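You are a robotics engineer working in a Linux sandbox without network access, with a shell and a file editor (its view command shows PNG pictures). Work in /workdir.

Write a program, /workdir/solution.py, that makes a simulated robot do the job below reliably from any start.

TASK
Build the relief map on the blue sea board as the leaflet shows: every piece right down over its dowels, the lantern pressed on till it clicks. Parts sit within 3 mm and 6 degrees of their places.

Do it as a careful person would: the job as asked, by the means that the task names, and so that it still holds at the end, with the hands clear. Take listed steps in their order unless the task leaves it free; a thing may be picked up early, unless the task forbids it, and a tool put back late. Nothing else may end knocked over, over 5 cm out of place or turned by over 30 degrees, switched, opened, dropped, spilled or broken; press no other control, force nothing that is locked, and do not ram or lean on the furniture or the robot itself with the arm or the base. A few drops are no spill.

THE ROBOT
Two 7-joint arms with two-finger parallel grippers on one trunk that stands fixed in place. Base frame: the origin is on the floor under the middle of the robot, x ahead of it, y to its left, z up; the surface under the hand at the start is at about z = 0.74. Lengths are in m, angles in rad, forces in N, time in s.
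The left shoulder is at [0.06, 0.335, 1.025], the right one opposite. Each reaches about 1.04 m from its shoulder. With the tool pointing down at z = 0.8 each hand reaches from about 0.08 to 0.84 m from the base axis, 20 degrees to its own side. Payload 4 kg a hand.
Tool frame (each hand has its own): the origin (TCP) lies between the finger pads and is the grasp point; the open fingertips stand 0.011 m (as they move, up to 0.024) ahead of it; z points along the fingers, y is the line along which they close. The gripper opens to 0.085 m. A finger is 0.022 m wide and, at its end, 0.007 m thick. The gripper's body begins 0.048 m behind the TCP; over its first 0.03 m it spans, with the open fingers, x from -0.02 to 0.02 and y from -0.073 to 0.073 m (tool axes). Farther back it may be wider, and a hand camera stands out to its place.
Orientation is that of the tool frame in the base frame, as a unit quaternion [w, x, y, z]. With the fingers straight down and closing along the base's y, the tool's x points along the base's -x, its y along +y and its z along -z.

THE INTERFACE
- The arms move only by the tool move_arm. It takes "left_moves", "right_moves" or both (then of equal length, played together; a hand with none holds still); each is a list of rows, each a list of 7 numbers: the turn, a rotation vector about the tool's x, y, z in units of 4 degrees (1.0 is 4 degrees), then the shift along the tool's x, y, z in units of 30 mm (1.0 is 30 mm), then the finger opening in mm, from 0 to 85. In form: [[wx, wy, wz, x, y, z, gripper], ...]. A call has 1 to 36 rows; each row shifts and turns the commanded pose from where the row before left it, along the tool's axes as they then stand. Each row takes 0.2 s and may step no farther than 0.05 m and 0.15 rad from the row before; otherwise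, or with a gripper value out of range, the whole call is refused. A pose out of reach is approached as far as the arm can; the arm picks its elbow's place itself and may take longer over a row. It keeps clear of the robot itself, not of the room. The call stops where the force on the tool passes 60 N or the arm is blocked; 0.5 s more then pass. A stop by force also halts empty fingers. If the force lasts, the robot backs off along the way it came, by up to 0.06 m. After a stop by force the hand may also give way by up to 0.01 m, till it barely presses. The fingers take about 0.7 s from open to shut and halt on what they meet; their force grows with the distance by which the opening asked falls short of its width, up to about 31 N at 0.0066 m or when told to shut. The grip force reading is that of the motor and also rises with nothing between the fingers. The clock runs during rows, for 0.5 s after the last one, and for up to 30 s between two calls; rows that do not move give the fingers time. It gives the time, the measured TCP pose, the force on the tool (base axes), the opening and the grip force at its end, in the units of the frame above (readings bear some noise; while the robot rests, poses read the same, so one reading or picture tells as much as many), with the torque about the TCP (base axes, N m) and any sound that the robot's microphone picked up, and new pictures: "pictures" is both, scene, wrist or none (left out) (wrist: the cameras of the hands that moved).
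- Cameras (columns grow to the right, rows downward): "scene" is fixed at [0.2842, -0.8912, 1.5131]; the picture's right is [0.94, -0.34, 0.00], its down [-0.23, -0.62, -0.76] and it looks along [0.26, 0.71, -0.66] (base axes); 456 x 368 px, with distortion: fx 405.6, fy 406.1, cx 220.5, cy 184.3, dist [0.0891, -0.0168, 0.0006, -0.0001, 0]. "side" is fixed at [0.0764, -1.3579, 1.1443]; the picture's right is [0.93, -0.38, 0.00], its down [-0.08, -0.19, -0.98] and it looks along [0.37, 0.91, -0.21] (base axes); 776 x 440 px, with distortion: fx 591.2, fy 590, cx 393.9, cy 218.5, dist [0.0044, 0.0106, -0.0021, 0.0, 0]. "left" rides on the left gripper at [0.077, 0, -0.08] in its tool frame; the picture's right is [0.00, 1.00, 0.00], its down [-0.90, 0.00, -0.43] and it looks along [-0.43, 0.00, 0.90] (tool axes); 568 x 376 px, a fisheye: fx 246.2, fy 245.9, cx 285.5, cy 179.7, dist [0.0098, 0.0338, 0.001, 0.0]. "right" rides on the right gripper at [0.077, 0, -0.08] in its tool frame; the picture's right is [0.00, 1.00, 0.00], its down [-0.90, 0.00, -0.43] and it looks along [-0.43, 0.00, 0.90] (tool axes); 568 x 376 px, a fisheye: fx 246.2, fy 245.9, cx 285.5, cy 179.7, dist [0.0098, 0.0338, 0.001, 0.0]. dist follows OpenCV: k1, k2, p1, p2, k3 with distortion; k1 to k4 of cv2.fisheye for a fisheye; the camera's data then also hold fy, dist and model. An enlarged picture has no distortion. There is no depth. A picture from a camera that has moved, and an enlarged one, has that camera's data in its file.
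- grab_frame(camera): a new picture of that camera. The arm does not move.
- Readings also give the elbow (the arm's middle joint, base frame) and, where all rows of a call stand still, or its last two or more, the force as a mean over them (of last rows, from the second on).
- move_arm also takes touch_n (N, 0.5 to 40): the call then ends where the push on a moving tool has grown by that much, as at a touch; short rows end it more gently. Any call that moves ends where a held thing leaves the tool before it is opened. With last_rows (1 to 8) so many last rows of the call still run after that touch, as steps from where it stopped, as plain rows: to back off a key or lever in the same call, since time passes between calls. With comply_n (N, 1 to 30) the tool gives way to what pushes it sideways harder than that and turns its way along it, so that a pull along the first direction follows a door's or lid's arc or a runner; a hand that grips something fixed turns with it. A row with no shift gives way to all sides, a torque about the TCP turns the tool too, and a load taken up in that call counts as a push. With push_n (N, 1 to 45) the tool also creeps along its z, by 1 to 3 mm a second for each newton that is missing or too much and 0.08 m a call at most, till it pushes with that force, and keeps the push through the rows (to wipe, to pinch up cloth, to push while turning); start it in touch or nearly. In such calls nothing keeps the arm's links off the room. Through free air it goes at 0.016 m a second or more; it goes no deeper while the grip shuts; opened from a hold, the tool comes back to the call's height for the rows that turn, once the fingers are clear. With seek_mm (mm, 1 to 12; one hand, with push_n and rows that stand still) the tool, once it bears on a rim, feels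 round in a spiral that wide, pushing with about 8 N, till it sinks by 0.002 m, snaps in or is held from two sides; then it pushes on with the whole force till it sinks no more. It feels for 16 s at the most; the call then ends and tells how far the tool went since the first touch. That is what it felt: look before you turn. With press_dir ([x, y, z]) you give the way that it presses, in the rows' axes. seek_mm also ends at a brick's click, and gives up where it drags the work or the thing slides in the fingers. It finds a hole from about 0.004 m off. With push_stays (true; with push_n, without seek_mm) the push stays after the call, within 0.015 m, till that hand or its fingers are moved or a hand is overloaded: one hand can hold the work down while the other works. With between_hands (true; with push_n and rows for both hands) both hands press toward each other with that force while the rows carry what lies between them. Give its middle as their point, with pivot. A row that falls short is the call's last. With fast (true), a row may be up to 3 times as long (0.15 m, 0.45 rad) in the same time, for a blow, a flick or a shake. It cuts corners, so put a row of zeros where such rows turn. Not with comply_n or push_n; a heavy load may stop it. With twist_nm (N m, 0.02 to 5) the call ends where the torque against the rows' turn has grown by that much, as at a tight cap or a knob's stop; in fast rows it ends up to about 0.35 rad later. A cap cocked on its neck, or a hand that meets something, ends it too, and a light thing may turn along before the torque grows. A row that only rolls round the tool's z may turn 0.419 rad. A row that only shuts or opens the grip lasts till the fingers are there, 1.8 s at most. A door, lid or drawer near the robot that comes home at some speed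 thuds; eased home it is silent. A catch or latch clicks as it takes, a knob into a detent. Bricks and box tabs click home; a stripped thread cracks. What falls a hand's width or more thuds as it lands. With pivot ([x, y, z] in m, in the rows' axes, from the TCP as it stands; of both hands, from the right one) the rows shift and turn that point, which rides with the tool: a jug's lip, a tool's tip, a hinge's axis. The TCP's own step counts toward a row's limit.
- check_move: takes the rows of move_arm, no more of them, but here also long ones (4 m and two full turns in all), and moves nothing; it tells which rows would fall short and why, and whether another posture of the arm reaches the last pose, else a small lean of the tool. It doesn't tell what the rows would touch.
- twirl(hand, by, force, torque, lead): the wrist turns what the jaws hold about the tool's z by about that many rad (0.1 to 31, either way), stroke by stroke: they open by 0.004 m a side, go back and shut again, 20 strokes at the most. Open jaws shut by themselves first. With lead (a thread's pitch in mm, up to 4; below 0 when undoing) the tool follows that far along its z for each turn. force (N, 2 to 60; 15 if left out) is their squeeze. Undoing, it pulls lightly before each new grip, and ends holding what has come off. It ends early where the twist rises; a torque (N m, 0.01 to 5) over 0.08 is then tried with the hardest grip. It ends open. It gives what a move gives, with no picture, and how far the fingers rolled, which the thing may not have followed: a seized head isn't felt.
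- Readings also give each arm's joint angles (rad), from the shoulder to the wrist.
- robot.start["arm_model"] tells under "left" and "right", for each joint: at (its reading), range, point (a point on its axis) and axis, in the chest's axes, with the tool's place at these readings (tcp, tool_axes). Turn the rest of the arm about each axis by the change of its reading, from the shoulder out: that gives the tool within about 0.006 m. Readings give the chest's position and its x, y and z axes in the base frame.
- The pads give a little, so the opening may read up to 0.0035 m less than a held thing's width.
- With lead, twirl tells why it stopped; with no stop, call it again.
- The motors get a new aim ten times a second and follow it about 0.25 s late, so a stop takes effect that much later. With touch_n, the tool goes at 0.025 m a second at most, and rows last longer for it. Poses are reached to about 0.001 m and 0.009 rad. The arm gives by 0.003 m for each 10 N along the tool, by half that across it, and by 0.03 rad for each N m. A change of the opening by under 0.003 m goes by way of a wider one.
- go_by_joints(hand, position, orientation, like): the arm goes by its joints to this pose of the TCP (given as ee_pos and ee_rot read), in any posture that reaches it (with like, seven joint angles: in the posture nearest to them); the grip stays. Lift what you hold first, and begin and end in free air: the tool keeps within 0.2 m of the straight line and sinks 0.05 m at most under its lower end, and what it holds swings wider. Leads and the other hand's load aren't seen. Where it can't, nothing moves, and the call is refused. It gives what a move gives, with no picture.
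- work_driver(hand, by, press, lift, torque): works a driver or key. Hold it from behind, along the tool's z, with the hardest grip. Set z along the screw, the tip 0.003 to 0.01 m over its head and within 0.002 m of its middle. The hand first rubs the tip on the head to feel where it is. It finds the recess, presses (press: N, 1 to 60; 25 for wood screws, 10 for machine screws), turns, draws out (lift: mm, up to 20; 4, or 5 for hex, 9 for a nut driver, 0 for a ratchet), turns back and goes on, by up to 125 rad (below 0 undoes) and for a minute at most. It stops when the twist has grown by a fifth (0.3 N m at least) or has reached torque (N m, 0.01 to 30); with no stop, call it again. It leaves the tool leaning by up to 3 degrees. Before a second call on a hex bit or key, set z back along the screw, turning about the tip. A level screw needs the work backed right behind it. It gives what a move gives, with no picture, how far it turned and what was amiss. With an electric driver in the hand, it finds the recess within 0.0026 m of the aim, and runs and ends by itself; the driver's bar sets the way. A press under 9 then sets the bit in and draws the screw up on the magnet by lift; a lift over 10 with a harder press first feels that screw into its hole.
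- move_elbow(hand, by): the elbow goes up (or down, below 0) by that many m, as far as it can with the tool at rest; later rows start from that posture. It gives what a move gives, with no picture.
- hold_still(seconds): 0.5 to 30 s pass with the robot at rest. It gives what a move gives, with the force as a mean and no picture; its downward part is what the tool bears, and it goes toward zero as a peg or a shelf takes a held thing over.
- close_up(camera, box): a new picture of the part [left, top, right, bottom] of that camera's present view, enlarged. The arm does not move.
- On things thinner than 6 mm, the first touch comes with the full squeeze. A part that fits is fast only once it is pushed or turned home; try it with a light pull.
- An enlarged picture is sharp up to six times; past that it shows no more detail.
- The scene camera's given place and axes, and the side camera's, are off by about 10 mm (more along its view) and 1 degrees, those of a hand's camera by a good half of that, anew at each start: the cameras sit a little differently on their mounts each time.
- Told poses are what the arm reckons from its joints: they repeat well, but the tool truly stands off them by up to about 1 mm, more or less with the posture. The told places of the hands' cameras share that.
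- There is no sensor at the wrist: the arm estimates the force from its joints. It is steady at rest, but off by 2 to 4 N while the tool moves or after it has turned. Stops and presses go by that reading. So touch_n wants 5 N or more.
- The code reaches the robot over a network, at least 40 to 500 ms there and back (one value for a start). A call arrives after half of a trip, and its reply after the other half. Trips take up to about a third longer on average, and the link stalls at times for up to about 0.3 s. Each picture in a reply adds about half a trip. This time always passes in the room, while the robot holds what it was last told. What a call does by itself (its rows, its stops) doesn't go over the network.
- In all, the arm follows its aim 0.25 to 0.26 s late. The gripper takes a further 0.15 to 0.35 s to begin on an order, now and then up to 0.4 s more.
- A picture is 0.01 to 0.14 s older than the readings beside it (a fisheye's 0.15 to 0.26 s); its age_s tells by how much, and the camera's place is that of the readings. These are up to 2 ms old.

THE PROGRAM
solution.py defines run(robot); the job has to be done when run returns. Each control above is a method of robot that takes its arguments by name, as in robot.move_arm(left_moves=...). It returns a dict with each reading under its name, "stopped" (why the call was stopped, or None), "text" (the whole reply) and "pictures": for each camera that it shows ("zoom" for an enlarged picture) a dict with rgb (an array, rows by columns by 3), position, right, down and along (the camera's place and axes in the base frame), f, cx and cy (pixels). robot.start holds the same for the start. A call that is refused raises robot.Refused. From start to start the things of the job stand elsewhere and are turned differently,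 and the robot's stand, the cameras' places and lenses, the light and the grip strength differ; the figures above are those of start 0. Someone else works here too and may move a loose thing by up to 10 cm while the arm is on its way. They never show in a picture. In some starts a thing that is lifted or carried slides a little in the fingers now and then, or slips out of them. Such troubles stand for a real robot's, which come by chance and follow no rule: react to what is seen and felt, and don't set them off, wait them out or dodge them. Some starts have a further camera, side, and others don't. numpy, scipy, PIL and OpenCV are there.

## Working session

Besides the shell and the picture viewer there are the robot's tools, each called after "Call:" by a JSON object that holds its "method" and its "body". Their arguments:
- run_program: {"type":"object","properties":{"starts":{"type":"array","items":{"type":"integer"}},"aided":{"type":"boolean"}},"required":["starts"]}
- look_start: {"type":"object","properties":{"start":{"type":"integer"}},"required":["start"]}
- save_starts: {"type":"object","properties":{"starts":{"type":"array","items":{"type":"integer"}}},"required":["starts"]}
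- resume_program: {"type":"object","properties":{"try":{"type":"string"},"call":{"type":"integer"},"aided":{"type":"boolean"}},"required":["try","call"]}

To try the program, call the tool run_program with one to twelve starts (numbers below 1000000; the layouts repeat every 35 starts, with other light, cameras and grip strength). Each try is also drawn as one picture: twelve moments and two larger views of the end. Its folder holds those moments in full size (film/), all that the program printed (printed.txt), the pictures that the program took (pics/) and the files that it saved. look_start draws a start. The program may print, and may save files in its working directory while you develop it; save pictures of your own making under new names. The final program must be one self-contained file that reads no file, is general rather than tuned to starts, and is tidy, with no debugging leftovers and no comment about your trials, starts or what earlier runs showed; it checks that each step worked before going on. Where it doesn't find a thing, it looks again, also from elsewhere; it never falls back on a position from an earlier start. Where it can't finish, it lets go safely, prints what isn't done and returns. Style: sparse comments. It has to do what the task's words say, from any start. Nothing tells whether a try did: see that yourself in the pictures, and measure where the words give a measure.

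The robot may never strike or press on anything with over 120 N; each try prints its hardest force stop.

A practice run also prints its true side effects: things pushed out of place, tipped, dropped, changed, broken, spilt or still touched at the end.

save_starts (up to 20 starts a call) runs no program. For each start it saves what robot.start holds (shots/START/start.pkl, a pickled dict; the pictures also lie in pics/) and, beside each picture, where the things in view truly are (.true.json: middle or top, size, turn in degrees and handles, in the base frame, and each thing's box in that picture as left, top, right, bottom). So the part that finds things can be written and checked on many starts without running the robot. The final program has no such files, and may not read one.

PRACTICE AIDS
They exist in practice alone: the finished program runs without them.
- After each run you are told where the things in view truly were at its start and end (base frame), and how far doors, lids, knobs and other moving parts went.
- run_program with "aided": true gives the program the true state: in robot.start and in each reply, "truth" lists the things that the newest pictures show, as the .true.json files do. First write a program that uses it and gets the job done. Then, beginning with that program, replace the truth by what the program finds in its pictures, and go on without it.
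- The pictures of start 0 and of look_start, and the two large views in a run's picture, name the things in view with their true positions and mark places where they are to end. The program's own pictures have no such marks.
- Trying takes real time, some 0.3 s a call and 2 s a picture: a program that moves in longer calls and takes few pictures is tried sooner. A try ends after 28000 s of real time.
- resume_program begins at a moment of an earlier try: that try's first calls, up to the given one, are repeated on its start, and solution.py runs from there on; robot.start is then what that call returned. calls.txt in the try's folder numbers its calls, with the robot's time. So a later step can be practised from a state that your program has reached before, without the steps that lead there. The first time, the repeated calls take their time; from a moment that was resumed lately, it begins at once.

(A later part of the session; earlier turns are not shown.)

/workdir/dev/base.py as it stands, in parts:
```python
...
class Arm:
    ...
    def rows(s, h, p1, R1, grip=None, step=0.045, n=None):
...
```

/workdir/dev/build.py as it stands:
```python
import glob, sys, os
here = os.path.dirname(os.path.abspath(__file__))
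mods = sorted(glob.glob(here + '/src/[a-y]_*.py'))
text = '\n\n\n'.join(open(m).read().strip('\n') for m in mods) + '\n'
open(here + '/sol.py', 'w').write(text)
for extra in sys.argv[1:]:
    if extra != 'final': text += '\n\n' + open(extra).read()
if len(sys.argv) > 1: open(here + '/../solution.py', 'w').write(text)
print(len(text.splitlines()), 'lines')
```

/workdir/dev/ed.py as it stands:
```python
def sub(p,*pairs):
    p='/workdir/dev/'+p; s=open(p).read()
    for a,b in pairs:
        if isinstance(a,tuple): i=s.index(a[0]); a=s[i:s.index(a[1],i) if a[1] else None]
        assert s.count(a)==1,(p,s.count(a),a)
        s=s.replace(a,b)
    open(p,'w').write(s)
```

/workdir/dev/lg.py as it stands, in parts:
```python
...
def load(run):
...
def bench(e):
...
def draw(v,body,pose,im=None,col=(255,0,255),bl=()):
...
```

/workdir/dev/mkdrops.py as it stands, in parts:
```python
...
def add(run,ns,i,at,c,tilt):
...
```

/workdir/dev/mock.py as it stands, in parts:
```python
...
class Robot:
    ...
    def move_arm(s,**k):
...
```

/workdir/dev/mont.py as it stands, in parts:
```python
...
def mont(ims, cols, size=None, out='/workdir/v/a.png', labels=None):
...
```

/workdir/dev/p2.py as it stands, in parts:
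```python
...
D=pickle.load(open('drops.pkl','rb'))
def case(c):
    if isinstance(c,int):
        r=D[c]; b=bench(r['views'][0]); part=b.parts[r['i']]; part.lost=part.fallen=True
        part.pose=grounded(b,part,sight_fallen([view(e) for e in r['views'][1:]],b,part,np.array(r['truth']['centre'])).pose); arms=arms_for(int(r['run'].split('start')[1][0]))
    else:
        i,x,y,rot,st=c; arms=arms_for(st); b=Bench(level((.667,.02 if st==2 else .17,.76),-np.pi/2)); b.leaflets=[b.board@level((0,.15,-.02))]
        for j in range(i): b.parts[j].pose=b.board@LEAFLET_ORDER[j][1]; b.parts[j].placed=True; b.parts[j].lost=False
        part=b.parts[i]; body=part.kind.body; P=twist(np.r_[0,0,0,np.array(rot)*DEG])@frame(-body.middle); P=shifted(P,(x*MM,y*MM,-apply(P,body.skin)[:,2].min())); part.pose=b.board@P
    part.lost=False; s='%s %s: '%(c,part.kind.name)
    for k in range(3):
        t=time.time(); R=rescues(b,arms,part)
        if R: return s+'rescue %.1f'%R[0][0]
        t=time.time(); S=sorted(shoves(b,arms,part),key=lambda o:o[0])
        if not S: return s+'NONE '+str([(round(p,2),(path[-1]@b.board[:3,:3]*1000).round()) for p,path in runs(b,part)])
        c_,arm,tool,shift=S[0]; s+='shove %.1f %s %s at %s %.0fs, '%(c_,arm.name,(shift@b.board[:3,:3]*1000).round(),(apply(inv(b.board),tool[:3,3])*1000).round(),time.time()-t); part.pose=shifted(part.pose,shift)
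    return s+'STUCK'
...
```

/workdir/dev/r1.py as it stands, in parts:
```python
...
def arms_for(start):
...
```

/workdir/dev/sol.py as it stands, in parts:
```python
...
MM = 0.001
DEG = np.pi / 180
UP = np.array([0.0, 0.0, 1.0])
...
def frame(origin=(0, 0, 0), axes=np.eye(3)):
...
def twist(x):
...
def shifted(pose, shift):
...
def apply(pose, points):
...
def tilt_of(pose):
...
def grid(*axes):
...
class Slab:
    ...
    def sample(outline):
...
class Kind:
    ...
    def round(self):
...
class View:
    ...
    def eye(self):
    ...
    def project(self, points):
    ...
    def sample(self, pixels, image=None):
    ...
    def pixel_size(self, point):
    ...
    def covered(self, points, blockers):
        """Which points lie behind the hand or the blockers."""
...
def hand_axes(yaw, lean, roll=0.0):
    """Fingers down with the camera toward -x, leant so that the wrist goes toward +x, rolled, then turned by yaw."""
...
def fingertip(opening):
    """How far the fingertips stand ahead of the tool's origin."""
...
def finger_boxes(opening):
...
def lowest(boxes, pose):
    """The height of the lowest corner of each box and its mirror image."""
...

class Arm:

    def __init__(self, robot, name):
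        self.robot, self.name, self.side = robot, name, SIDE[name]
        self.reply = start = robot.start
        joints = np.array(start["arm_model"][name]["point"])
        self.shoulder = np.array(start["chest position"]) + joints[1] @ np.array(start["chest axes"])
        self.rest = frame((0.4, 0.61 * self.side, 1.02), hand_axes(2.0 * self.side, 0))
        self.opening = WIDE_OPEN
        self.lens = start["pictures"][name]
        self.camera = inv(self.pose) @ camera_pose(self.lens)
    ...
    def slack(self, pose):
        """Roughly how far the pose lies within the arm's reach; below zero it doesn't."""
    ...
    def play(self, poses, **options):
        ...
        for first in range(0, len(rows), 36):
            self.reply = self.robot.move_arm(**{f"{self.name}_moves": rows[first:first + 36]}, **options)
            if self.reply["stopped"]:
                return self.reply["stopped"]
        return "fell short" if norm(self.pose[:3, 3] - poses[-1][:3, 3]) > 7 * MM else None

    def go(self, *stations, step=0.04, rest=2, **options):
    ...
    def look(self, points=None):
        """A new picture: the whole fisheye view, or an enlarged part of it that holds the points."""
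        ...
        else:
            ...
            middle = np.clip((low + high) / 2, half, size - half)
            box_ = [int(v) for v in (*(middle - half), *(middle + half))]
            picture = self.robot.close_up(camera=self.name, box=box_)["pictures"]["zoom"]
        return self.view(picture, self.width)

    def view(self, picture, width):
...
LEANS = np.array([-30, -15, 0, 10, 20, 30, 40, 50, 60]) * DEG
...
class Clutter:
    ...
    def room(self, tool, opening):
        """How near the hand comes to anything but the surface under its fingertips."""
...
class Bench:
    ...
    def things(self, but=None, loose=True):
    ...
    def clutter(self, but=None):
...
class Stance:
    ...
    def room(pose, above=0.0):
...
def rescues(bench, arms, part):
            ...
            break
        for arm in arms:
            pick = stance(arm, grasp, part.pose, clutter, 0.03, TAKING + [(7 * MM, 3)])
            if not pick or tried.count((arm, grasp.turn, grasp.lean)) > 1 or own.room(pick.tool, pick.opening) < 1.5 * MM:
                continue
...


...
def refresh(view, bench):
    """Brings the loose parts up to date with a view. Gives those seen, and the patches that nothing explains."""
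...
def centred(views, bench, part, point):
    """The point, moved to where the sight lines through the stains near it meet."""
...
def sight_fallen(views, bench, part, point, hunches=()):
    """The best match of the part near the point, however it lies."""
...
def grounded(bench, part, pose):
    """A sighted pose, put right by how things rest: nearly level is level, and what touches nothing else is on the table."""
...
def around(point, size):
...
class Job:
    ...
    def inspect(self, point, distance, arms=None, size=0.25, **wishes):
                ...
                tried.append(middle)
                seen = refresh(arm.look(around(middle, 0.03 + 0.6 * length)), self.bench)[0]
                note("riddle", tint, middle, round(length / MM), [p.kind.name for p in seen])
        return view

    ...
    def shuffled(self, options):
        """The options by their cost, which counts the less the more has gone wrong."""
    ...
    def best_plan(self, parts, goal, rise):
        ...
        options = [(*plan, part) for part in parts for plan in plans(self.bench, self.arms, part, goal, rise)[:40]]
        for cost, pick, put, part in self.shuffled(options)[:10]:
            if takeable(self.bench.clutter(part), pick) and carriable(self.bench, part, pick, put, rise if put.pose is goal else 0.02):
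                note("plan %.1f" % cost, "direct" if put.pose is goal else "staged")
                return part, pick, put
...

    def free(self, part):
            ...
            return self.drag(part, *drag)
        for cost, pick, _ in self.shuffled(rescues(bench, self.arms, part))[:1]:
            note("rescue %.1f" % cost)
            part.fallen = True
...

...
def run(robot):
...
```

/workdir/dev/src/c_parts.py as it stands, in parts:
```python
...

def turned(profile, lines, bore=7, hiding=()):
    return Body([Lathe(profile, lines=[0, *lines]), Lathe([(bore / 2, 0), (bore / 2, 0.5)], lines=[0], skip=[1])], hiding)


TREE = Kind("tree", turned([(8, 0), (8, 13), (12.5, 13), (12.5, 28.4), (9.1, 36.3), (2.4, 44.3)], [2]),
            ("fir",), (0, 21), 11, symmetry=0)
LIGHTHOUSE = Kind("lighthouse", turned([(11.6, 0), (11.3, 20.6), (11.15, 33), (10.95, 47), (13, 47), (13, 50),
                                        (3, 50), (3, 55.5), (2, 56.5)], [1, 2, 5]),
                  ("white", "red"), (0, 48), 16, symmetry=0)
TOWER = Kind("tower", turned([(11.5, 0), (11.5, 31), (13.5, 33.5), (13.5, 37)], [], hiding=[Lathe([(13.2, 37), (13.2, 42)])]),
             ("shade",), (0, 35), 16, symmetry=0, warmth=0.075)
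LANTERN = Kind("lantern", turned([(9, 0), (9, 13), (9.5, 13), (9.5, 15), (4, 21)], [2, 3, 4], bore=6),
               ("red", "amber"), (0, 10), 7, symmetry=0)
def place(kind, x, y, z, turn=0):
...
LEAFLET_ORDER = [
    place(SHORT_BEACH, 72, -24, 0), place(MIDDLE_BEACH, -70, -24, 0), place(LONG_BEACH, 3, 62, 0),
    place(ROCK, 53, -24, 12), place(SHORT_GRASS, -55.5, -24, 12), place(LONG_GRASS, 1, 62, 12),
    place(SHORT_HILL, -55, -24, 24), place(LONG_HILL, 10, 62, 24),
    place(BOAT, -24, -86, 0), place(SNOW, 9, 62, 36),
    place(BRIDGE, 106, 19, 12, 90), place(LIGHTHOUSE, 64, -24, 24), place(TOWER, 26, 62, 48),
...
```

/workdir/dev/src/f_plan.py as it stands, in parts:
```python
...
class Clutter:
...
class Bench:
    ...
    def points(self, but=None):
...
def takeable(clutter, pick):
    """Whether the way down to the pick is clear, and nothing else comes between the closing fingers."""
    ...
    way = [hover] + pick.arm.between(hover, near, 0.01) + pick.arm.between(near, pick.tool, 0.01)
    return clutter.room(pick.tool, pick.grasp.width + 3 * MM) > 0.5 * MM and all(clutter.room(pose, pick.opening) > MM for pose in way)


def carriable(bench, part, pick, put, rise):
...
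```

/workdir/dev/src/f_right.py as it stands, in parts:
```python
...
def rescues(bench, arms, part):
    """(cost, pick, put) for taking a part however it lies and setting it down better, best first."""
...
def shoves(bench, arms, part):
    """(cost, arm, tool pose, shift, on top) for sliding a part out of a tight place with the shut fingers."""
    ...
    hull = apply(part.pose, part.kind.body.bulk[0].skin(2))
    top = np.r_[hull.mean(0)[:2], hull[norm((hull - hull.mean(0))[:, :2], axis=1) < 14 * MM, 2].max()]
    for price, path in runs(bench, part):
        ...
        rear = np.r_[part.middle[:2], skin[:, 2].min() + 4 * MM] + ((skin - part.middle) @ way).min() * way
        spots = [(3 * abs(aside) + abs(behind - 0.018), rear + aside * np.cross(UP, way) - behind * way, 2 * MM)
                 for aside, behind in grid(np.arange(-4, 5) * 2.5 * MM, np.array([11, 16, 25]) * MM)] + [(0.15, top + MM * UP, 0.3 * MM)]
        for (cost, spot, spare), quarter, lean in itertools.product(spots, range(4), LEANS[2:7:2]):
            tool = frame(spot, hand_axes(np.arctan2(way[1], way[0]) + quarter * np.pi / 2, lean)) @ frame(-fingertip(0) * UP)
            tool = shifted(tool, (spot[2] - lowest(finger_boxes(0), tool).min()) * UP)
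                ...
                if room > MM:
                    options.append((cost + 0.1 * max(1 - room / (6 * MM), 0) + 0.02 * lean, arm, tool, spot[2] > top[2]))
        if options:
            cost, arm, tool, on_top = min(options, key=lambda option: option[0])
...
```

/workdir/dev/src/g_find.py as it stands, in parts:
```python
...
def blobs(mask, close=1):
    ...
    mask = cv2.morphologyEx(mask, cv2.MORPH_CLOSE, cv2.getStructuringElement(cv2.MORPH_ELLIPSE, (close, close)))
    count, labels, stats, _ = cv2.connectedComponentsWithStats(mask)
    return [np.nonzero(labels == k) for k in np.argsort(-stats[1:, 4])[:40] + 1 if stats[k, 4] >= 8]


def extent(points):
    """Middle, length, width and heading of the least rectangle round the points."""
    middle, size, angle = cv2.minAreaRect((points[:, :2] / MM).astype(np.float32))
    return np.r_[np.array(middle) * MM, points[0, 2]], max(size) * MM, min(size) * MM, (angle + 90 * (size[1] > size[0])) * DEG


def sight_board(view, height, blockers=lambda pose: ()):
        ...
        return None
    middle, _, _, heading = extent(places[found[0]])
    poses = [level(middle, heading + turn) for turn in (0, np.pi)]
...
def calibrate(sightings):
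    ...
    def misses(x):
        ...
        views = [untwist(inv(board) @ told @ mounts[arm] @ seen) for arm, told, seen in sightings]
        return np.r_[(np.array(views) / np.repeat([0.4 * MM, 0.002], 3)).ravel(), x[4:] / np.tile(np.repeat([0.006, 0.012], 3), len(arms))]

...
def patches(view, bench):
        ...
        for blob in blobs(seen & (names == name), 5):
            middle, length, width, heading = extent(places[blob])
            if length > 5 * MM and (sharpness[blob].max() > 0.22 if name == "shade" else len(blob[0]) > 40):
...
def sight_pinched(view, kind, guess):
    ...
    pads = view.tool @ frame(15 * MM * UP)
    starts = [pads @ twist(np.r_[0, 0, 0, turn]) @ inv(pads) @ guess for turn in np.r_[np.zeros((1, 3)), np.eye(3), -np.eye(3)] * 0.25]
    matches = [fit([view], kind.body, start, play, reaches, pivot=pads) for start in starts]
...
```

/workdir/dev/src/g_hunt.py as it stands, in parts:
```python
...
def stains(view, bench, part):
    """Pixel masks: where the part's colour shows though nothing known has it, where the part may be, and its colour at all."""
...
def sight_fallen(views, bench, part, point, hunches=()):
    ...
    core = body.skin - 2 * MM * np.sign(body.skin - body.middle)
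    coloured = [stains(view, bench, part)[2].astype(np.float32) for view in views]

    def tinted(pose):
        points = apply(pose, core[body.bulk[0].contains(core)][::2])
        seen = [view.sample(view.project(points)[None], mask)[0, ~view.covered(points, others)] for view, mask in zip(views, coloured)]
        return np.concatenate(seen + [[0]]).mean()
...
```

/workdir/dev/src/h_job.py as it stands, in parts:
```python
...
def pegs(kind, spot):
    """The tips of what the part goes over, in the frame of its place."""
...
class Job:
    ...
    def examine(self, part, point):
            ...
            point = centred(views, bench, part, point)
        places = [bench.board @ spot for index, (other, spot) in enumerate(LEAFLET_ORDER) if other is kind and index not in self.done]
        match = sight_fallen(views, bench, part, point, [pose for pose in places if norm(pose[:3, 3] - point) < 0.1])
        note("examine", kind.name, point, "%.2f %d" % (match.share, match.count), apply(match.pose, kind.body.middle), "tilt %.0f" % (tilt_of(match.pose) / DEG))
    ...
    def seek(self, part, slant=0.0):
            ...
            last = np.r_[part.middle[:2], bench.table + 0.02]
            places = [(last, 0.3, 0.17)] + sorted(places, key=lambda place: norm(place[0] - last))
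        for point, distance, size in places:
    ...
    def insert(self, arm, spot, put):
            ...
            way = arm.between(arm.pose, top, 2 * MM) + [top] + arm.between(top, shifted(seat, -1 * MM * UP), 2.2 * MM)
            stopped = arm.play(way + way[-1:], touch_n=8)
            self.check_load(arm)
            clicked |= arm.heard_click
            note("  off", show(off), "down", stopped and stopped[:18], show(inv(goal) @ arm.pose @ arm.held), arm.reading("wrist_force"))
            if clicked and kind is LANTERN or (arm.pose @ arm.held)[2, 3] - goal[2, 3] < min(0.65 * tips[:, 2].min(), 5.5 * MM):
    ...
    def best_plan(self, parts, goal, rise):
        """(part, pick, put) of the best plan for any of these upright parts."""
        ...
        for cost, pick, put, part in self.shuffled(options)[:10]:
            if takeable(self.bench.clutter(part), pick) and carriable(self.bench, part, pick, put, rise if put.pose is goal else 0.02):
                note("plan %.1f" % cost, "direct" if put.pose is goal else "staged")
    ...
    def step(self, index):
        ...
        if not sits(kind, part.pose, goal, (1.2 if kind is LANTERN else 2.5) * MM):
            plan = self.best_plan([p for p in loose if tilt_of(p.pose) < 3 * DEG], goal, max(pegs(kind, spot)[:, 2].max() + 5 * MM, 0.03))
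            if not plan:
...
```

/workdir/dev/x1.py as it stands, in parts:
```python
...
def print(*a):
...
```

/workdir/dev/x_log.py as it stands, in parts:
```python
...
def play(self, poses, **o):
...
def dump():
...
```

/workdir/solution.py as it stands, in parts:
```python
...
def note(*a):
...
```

```bash
cd /workdir/dev; export OMP_NUM_THREADS=1 OPENBLAS_NUM_THREADS=1; cat >> mkdrops.py <<'E'
add('017_start22',(422,424,426),17,(.68,.03),(.68,.035,.77),90)
pickle.dump(D,open('drops.pkl','wb'))
E
python mkdrops.py >/dev/null; python - <<'E'
s=open('p2.py').read()
s=s.replace("c_,arm,tool,shift=S[0]; s+='shove","c_,arm,tool,shift,ot=S[0]; s+='top '*int(ot)+'shove").replace("arms_for(int(r['run'].split('start')[1][0]))","arms_for(22 if c==71 else int(r['run'].split('start')[1][0]))")
s=s[:s.index("C=[64")]+'''C=[71]+[(i,x,y,rot,st) for i,x,y,rot in ((17,85,16,(0,90,0)),(17,86,18,(0,0,0)),(17,86,18,(90,0,0)),(17,86,18,(180,0,0)),(15,73,18,(0,90,0)),(15,83,18,(0,0,0)),(12,74,18,(0,-90,0)),(12,82,19,(0,0,0)),(11,67,19,(0,90,0))) for st in (2,1)]
if __name__=='__main__':
    for s in Pool(2).imap(case,C,1): print(s)
'''
open('p2.py','w').write(s)
E
time python p2.py
```

```text
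Still running in the background as job /tmp/bash_jobs.1000/699b7f15359c (pid 6504).
```

```bash
cat /tmp/bash_jobs.1000/699b7f15359c/stdout | sed 's/np.float64//g' | cut -c1-220; cat /tmp/bash_jobs.1000/699b7f15359c/stderr
```

```text
71 lantern: NONE [((0.14), array([-80.,   0.,   0.]))]
(17, 85, 16, (0, 90, 0), 2) lantern: top shove 3.4 right [-60.   0.   0.] at [86. 16. 44.] 3s, rescue 15.4
(17, 85, 16, (0, 90, 0), 1) lantern: top shove 3.4 left [-60.   0.   0.] at [86. 16. 44.] 3s, rescue 14.5
(17, 86, 18, (0, 0, 0), 2) lantern: top shove 4.1 right [-60.   0.   0.] at [86. 18. 46.] 2s, rescue 2.9
(17, 86, 18, (0, 0, 0), 1) lantern: top shove 4.1 left [-60.   0.   0.] at [86. 18. 46.] 3s, rescue 1.8
(17, 86, 18, (90, 0, 0), 2) lantern: top shove 4.1 right [-60.   0.   0.] at [86. 17. 44.] 3s, rescue 14.0
(17, 86, 18, (90, 0, 0), 1) lantern: top shove 4.1 left [-60.   0.   0.] at [86. 17. 44.] 3s, rescue 14.0
(17, 86, 18, (180, 0, 0), 2) lantern: top shove 4.1 right [-60.   0.   0.] at [86. 18. 46.] 2s, rescue 14.8
(17, 86, 18, (180, 0, 0), 1) lantern: top shove 4.1 left [-60.   0.   0.] at [86. 18. 46.] 2s, rescue 14.7
(15, 73, 18, (0, 90, 0), 2) tree: NONE [((0.21), array([-210.,    0.,    0.]))]
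(15, 73, 18, (0, 90, 0), 1) tree: top shove 3.6 left [-210.    0.    0.] at [74. 18. 50.] 5s, rescue 3.7
(15, 83, 18, (0, 0, 0), 2) tree: rescue 4.7
(15, 83, 18, (0, 0, 0), 1) tree: rescue 5.3
(12, 74, 18, (0, -90, 0), 2) tower: top shove 3.9 left [-210.    0.    0.] at [59. 18. 54.] 3s, rescue 1.4
(12, 74, 18, (0, -90, 0), 1) tower: top shove 3.6 left [-210.    0.    0.] at [75. 18. 52.] 3s, rescue 1.2
(12, 82, 19, (0, 0, 0), 2) tower: rescue 2.3
(12, 82, 19, (0, 0, 0), 1) tower: rescue 3.2
(11, 67, 19, (0, 90, 0), 2) lighthouse: rescue 21.3
(11, 67, 19, (0, 90, 0), 1) lighthouse: rescue 21.1

real	10m3.015s
user	19m30.548s
sys	0m3.013s
```

```bash
cd /workdir/dev; export OMP_NUM_THREADS=1 OPENBLAS_NUM_THREADS=1; cat > /tmp/e7.py <<'E'
from ed import sub
sub('src/f_right.py',
(('''        spots = [(3 * abs(aside)''','''            tool = frame(spot'''),'''        spots = [(abs(behind - 0.018), rear - behind * way, 2 * MM) for behind in (0.011, 0.016, 0.025)] + [(0.15, top + MM * UP, 0.3 * MM)]
        for (cost, spot, spare), (aside, quarter, lean) in itertools.product(spots, grid(np.arange(-3, 4) * 3 * MM, range(4), LEANS[1:7])):
            spot, cost = spot + aside * np.cross(UP, way), cost + 3 * abs(aside) + 0.03 * abs(lean)
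'''),
('''0) + 0.02 * lean, arm, tool, spot''','''0), arm, tool, spot'''))
E
PYTHONPATH=. python /tmp/e7.py; python build.py; cat > q5.py <<'E'
from p2 import *
import cProfile,pstats
r=D[71]; b=bench(r['views'][0]); part=b.parts[17]; part.lost=part.fallen=True
part.pose=grounded(b,part,sight_fallen([view(e) for e in r['views'][1:]],b,part,np.array(r['truth']['centre'])).pose); arms=arms_for(22); part.lost=False
print(apply(inv(b.board),part.middle)/MM,b.board[:3,3]); t=time.time()
for c,arm,tool,shift,ot in shoves(b,arms,part): print(c,arm.name,ot,apply(inv(b.board),tool[:3,3])/MM,tool[:3,2],time.time()-t)
cProfile.run('rescues(b,arms,part)','/tmp/pr'); pstats.Stats('/tmp/pr').sort_stats('cumtime').print_stats(9)
E
python q5.py | grep -v "^$" | cut -c1-150
```

```text
2124 lines
[92.59 13.6   8.29] [0.67 0.12 0.76]
Wed Dec 23 08:25:45 2026    /tmp/pr
         7790074 function calls in 39.707 seconds
   Ordered by: cumulative time
   List reduced from 185 to 9 due to restriction <9>
   ncalls  tottime  percall  cumtime  percall filename:lineno(function)
        1    0.000    0.000   39.708   39.708 {built-in method builtins.exec}
        1    0.002    0.002   39.708   39.708 <string>:1(<module>)
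        1    0.059    0.059   39.706   39.706 /workdir/dev/sol.py:1094(rescues)
    13286    0.139    0.000   32.245    0.002 /workdir/dev/sol.py:818(stance)
    19176    1.350    0.000   27.353    0.001 /workdir/dev/sol.py:729(room)
    37780   14.831    0.000   25.322    0.001 /workdir/dev/sol.py:566(gap)
   519821   14.184    0.000   14.184    0.000 {method 'reduce' of 'numpy.ufunc' objects}
    82747    0.046    0.000    7.382    0.000 {method 'sum' of 'numpy.ndarray' objects}
```

```bash
cd /workdir/dev; export OMP_NUM_THREADS=1 OPENBLAS_NUM_THREADS=1; cat > q5.py <<'E'
from p2 import *
L=load('017_start22'); arms=arms_for(22); ims=[]
for ns in ((424,426),(430,432),(438,440),(444,446)):
    E=[[e for e in L['views'] if e['n']==n][0] for n in ns]; b=bench(E[0]); part=b.parts[17]; part.lost=part.fallen=True; V=[view(e) for e in E]
    part.pose=grounded(b,part,sight_fallen(V,b,part,centred(V,b,part,np.array((.68,.035,.77)))).pose); part.lost=False
    print(apply(inv(b.board),part.middle)/MM,(inv(b.board)@part.pose)[:3,2]); t=time.time()
    for v in V:
        c=v.project(part.middle); rr=int(.03/v.pixel_size(part.middle)); ims.append(cv2.getRectSubPix(draw(v,part.kind.body,part.pose,bl=b.things(part)),(2*rr,2*rr),tuple(map(float,c))))
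    for c,arm,tool,shift,ot in shoves(b,arms,part): print(c,arm.name,ot,apply(inv(b.board),tool[:3,3])/MM,tool[:3,2],time.time()-t)
mont(ims,8,(190,190))
E
python q5.py | grep -v "^$" | cut -c1-150
```

```text
[92.59 13.6   8.3 ] [ 1.    0.01 -0.09]
[84.7  13.42  8.9 ] [-1.   -0.01  0.06]
3.015787518005839 left True [84.12 13.41 43.88] [ 0.  0. -1.] 5.3000781536102295
[84.42 13.69  7.64] [-0.99 -0.02  0.1 ]
3.294271916694006 left True [83.84 13.68 42.76] [ 0.  0. -1.] 6.266707897186279
[84.55 13.3   7.93] [-0.99 -0.01  0.1 ]
3.1219088370406944 left True [83.97 13.29 43.05] [ 0.  0. -1.] 5.508764982223511
```

View /workdir/v/a.png

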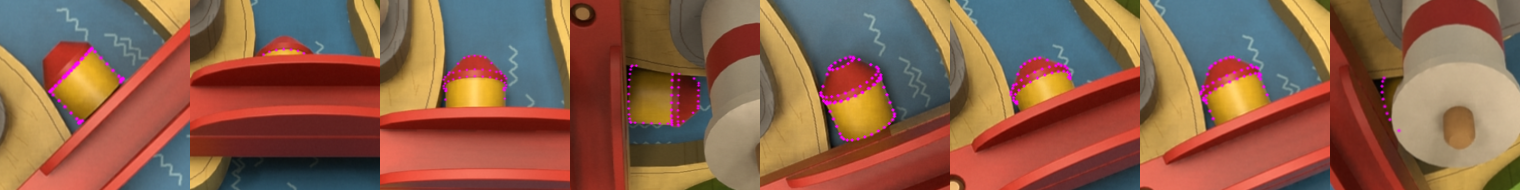

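```bash
cd /workdir/dev; export OMP_NUM_THREADS=1 OPENBLAS_NUM_THREADS=1; cat > /tmp/e8.py <<'E'
from ed import sub
sub('src/f_right.py',
('''            break
        for arm in arms:
''','''            break
        for arm in arms if clutter.room(part.pose @ grasp.tool, grasp.width + 7 * MM) > 1.5 * MM else ():
'''))
sub('src/e_arm.py',
('''            self.reply = self.robot.move_arm(**{f"{self.name}_moves": rows[first:first + 36]}, **options)
''','''            try:
                self.reply = self.robot.move_arm(**{f"{self.name}_moves": rows[first:first + 36]}, **options)
            except self.robot.Refused:
                return "refused"
'''),
('''            box_ = [int(v) for v in (*(middle - half), *(middle + half))]
            picture = self.robot.close_up(camera=self.name, box=box_)''','''            box = [int(v) for v in (*(middle - half), *(middle + half))]
            picture = self.robot.close_up(camera=self.name, box=box)'''),
('class Arm:\n\n','class Arm:\n'))
sub('src/h_job.py',
('''                seen = refresh(arm.look(around(middle, 0.03 + 0.6 * length)), self.bench)[0]
                note("riddle", tint, middle, round(length / MM), [p.kind.name for p in seen])
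''','''                refresh(arm.look(around(middle, 0.03 + 0.6 * length)), self.bench)
                note("riddle", tint, middle, round(length / MM))
'''),
('for cost, pick, put, part in self.shuffled(options)[:10]:','for _, pick, put, part in self.shuffled(options)[:10]:'),
('note("plan %.1f" % cost,','note("plan %.1f" % _,'),
('for cost, pick, _ in self.shuffled(rescues(bench, self.arms, part))[:1]:\n            note("rescue %.1f" % cost)','for _, pick, _ in self.shuffled(rescues(bench, self.arms, part))[:1]:\n            note("rescue")'))
E
PYTHONPATH=. python /tmp/e8.py
cat > build.py <<'E'
import glob, sys, os, re
here = os.path.dirname(os.path.abspath(__file__))
mods = sorted(glob.glob(here + '/src/[a-y]_*.py'))
text = '\n\n\n'.join(open(m).read().strip('\n') for m in mods) + '\n'
open(here + '/sol.py', 'w').write(text)
for extra in sys.argv[1:]:
    if extra == 'final': text = re.sub(r'(?m)^ +note\(.*\n', '', text)
    else: text += '\n\n' + open(extra).read()
compile(text, 'solution', 'exec')
if len(sys.argv) > 1: open(here + '/../solution.py', 'w').write(text)
print(len(text.splitlines()), 'lines')
E
cat > lint.py <<'E'
import ast, builtins, re, collections
src=open('/workdir/solution.py').read(); T=ast.parse(src)
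words=collections.Counter(re.findall(r'[A-Za-z_]\w*',src))
top=set(dir(builtins))
for n in T.body:
    for m in ([n] if isinstance(n,(ast.FunctionDef,ast.ClassDef)) else ast.walk(n)):
        if isinstance(m,(ast.FunctionDef,ast.ClassDef)): top.add(m.name)
        if isinstance(m,ast.Name) and isinstance(m.ctx,ast.Store): top.add(m.id)
        if isinstance(m,ast.alias): top.add((m.asname or m.name).split('.')[0])
print('once:',[w for w in top-set(dir(builtins)) if words[w]<2])
fs=[n for n in T.body if isinstance(n,ast.FunctionDef)]+[m for n in T.body if isinstance(n,ast.ClassDef) for m in n.body if isinstance(m,ast.FunctionDef)]
for f in fs:
    st={m.id for m in ast.walk(f) if isinstance(m,ast.Name) and isinstance(m.ctx,ast.Store)}|{m.arg for m in ast.walk(f) if isinstance(m,ast.arg)}|{m.name for m in ast.walk(f) if isinstance(m,(ast.FunctionDef,ast.ExceptHandler)) and m is not f and m.name}
    ld={m.id for m in ast.walk(f) if isinstance(m,ast.Name) and isinstance(m.ctx,ast.Load)}
    if st-ld-{'_','self'} or ld-st-top or (words[f.name]<2 and f.name not in('run','__init__')): print(f.name,'unused',st-ld-{'_','self'},'undefined',ld-st-top)
    sh=st&top-set(dir(builtins))
    if sh: print('  shadow',f.name,sh)
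print('long:',[(i+1,len(l)) for i,l in enumerate(src.splitlines()) if len(l)>132])
E
python build.py final; python lint.py
```

```text
2100 lines
once: ['run']
  shadow twist {'x'}
  shadow mirrored {'y', 'x'}
  shadow place {'z', 'y', 'x'}
  shadow to_pixels {'z', 'y', 'x'}
  shadow fit {'x'}
  shadow hand_axes {'roll', 'lean'}
  shadow grasps {'lean'}
  shadow free_spots {'turned'}
  shadow drags {'lean'}
  shadow pinches {'y', 'lean', 'z', 'x', 'roll'}
  shadow shoves {'lean'}
blobs unused {'count'} undefined set()
  shadow calibrate {'x'}
  shadow sight_leaflet {'y', 'x'}
patches unused {'width'} undefined set()
  shadow sight_load {'z', 'x'}
  shadow viewpoints {'lean'}
  shadow edges {'z'}
  shadow __init__ {'x'}
  shadow sample {'d'}
  shadow span {'x'}
  shadow skin {'z'}
  shadow __init__ {'x'}
  shadow set_board {'y', 'x'}
  shadow spots {'y', 'x'}
  shadow survey {'lean'}
  shadow seek {'place'}
insert unused {'stopped'} undefined set()
long: [(998, 135), (1148, 140), (1149, 139), (1154, 135), (1241, 139), (1374, 135), (1531, 135), (1753, 134), (1966, 135), (2008, 138)]
```

```bash
cd /workdir/dev; export OMP_NUM_THREADS=1 OPENBLAS_NUM_THREADS=1; cat > /tmp/e9.py <<'E'
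from ed import sub
sub('src/c_parts.py',('def turned(','def spindle('),('"tree", turned(','"tree", spindle('),('''"lighthouse", turned([(11.6, 0), (11.3, 20.6), (11.15, 33), (10.95, 47), (13, 47), (13, 50),
                                        (3, 50)''','''"lighthouse", spindle([(11.6, 0), (11.3, 20.6), (11.15, 33), (10.95, 47), (13, 47), (13, 50),
                                         (3, 50)'''),('"tower", turned(','"tower", spindle('),('"lantern", turned(','"lantern", spindle('))
sub('src/g_find.py',('count, labels, stats, _ = cv2','_, labels, stats, _ = cv2'),
('''    """Middle, length, width and heading of the least rectangle round the points."""''','''    """Middle, length and heading of the least rectangle round the points."""'''),
('max(size) * MM, min(size) * MM, (angle','max(size) * MM, (angle'),
('middle, _, _, heading = extent','middle, _, heading = extent'),('middle, length, width, heading = extent','middle, length, heading = extent'),
('''        return np.r_[(np.array(views) / np.repeat([0.4 * MM, 0.002], 3)).ravel(), x[4:] / np.tile(np.repeat([0.006, 0.012], 3), len(arms))]''',
'''        seats = x[4:].reshape(-1, 6) / np.repeat([0.006, 0.012], 3)
        return np.r_[np.array(views) / np.repeat([0.4 * MM, 0.002], 3), seats].ravel()'''),
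('''    starts = [pads @ twist(np.r_[0, 0, 0, turn]) @ inv(pads) @ guess for turn in np.r_[np.zeros((1, 3)), np.eye(3), -np.eye(3)] * 0.25]''',
'''    turns = 0.25 * np.r_[np.zeros((1, 3)), np.eye(3), -np.eye(3)]
    starts = [pads @ twist(np.r_[0, 0, 0, turn]) @ inv(pads) @ guess for turn in turns]'''))
sub('src/f_plan.py',
('''    return clutter.room(pick.tool, pick.grasp.width + 3 * MM) > 0.5 * MM and all(clutter.room(pose, pick.opening) > MM for pose in way)''',
'''    closes = clutter.room(pick.tool, pick.grasp.width + 3 * MM) > 0.5 * MM
    return closes and all(clutter.room(pose, pick.opening) > MM for pose in way)'''))
sub('src/f_right.py',
(('''        spots = [(abs(behind''','''        if options:'''),'''        spots = [(abs(behind - 0.018), rear - behind * way, False) for behind in (0.011, 0.016, 0.025)] + [(0.15, top, True)]
        holds = grid(np.arange(-3, 4) * 3 * MM, np.arctan2(way[1], way[0]) + np.arange(4) * np.pi / 2, LEANS[1:7])
        for (cost, spot, on_top), (aside, yaw, lean) in itertools.product(spots, holds):
            tool = frame(spot + aside * np.cross(UP, way), hand_axes(yaw, lean)) @ frame(-fingertip(0) * UP)
            tool = shifted(tool, (spot[2] - lowest(finger_boxes(0), tool).min()) * UP)
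            slacks = [min(arm.slack(shifted(tool, shift)) for shift in (0.03 * UP, path[-1])) for arm in arms]
            if max(slacks) > 0 and Clutter(skin, -1).room(tool, 0) > (0.3 if on_top else 2) * MM:
                room = min(clutter.room(shifted(tool, shift), 0) for shift in np.r_[path, [0.015 * UP, 0.03 * UP]])
                cost += 3 * abs(aside) + 0.03 * abs(lean) + 0.1 * max(1 - room / (6 * MM), 0)
                options += [(cost, arms[np.argmax(slacks)], tool, on_top)] if room > MM else []
'''),
('< 14 * MM, 2].max()]','< 14 * MM, 2].max() + MM]'))
sub('src/g_hunt.py',
('''        seen = [view.sample(view.project(points)[None], mask)[0, ~view.covered(points, others)] for view, mask in zip(views, coloured)]''',
'''        seen = [view.sample(view.project(points)[None], mask)[0, ~view.covered(points, others)] for view, mask in coloured]'''),
('''coloured = [stains(view, bench, part)[2].astype(np.float32) for view in views]''','''coloured = [(view, stains(view, bench, part)[2].astype(np.float32)) for view in views]'''))
sub('src/h_job.py',
('''        places = [bench.board @ spot for index, (other, spot) in enumerate(LEAFLET_ORDER) if other is kind and index not in self.done]
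''','''        places = [bench.board @ spot for i, (other, spot) in enumerate(LEAFLET_ORDER) if other is kind and i not in self.done]
'''),
('key=lambda place: norm(place[0] - last))','key=lambda entry: norm(entry[0] - last))'),
('''            stopped = arm.play(way + way[-1:], touch_n=8)''','''            arm.play(way + way[-1:], touch_n=8)'''),
('"down", stopped and stopped[:18],','"down", (arm.reply["stopped"] or "")[:18],'),
('''            if takeable(self.bench.clutter(part), pick) and carriable(self.bench, part, pick, put, rise if put.pose is goal else 0.02):''',
'''            over = rise if put.pose is goal else 0.02
            if takeable(self.bench.clutter(part), pick) and carriable(self.bench, part, pick, put, over):'''),
('''            plan = self.best_plan([p for p in loose if tilt_of(p.pose) < 3 * DEG], goal, max(pegs(kind, spot)[:, 2].max() + 5 * MM, 0.03))''',
'''            upright = [p for p in loose if tilt_of(p.pose) < 3 * DEG]
            plan = self.best_plan(upright, goal, max(pegs(kind, spot)[:, 2].max() + 5 * MM, 0.03))'''))
E
PYTHONPATH=. python /tmp/e9.py; python build.py final; python lint.py | grep -v shadow; python q5.py | cut -c1-150; python build.py x_log.py x1.py
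```

```text
2105 lines
once: ['run']
long: []
[92.59 13.6   8.3 ] [ 1.    0.01 -0.09]
[84.7  13.42  8.9 ] [-1.   -0.01  0.06]
3.015787518005839 left True [84.12 13.41 43.88] [ 0.  0. -1.] 5.512972116470337
[84.42 13.69  7.64] [-0.99 -0.02  0.1 ]
3.294271916694006 left True [83.84 13.68 42.76] [ 0.  0. -1.] 5.3588762283325195
[84.55 13.3   7.93] [-0.99 -0.01  0.1 ]
3.1219088370406944 left True [83.97 13.29 43.05] [ 0.  0. -1.] 5.9588282108306885
2185 lines
```

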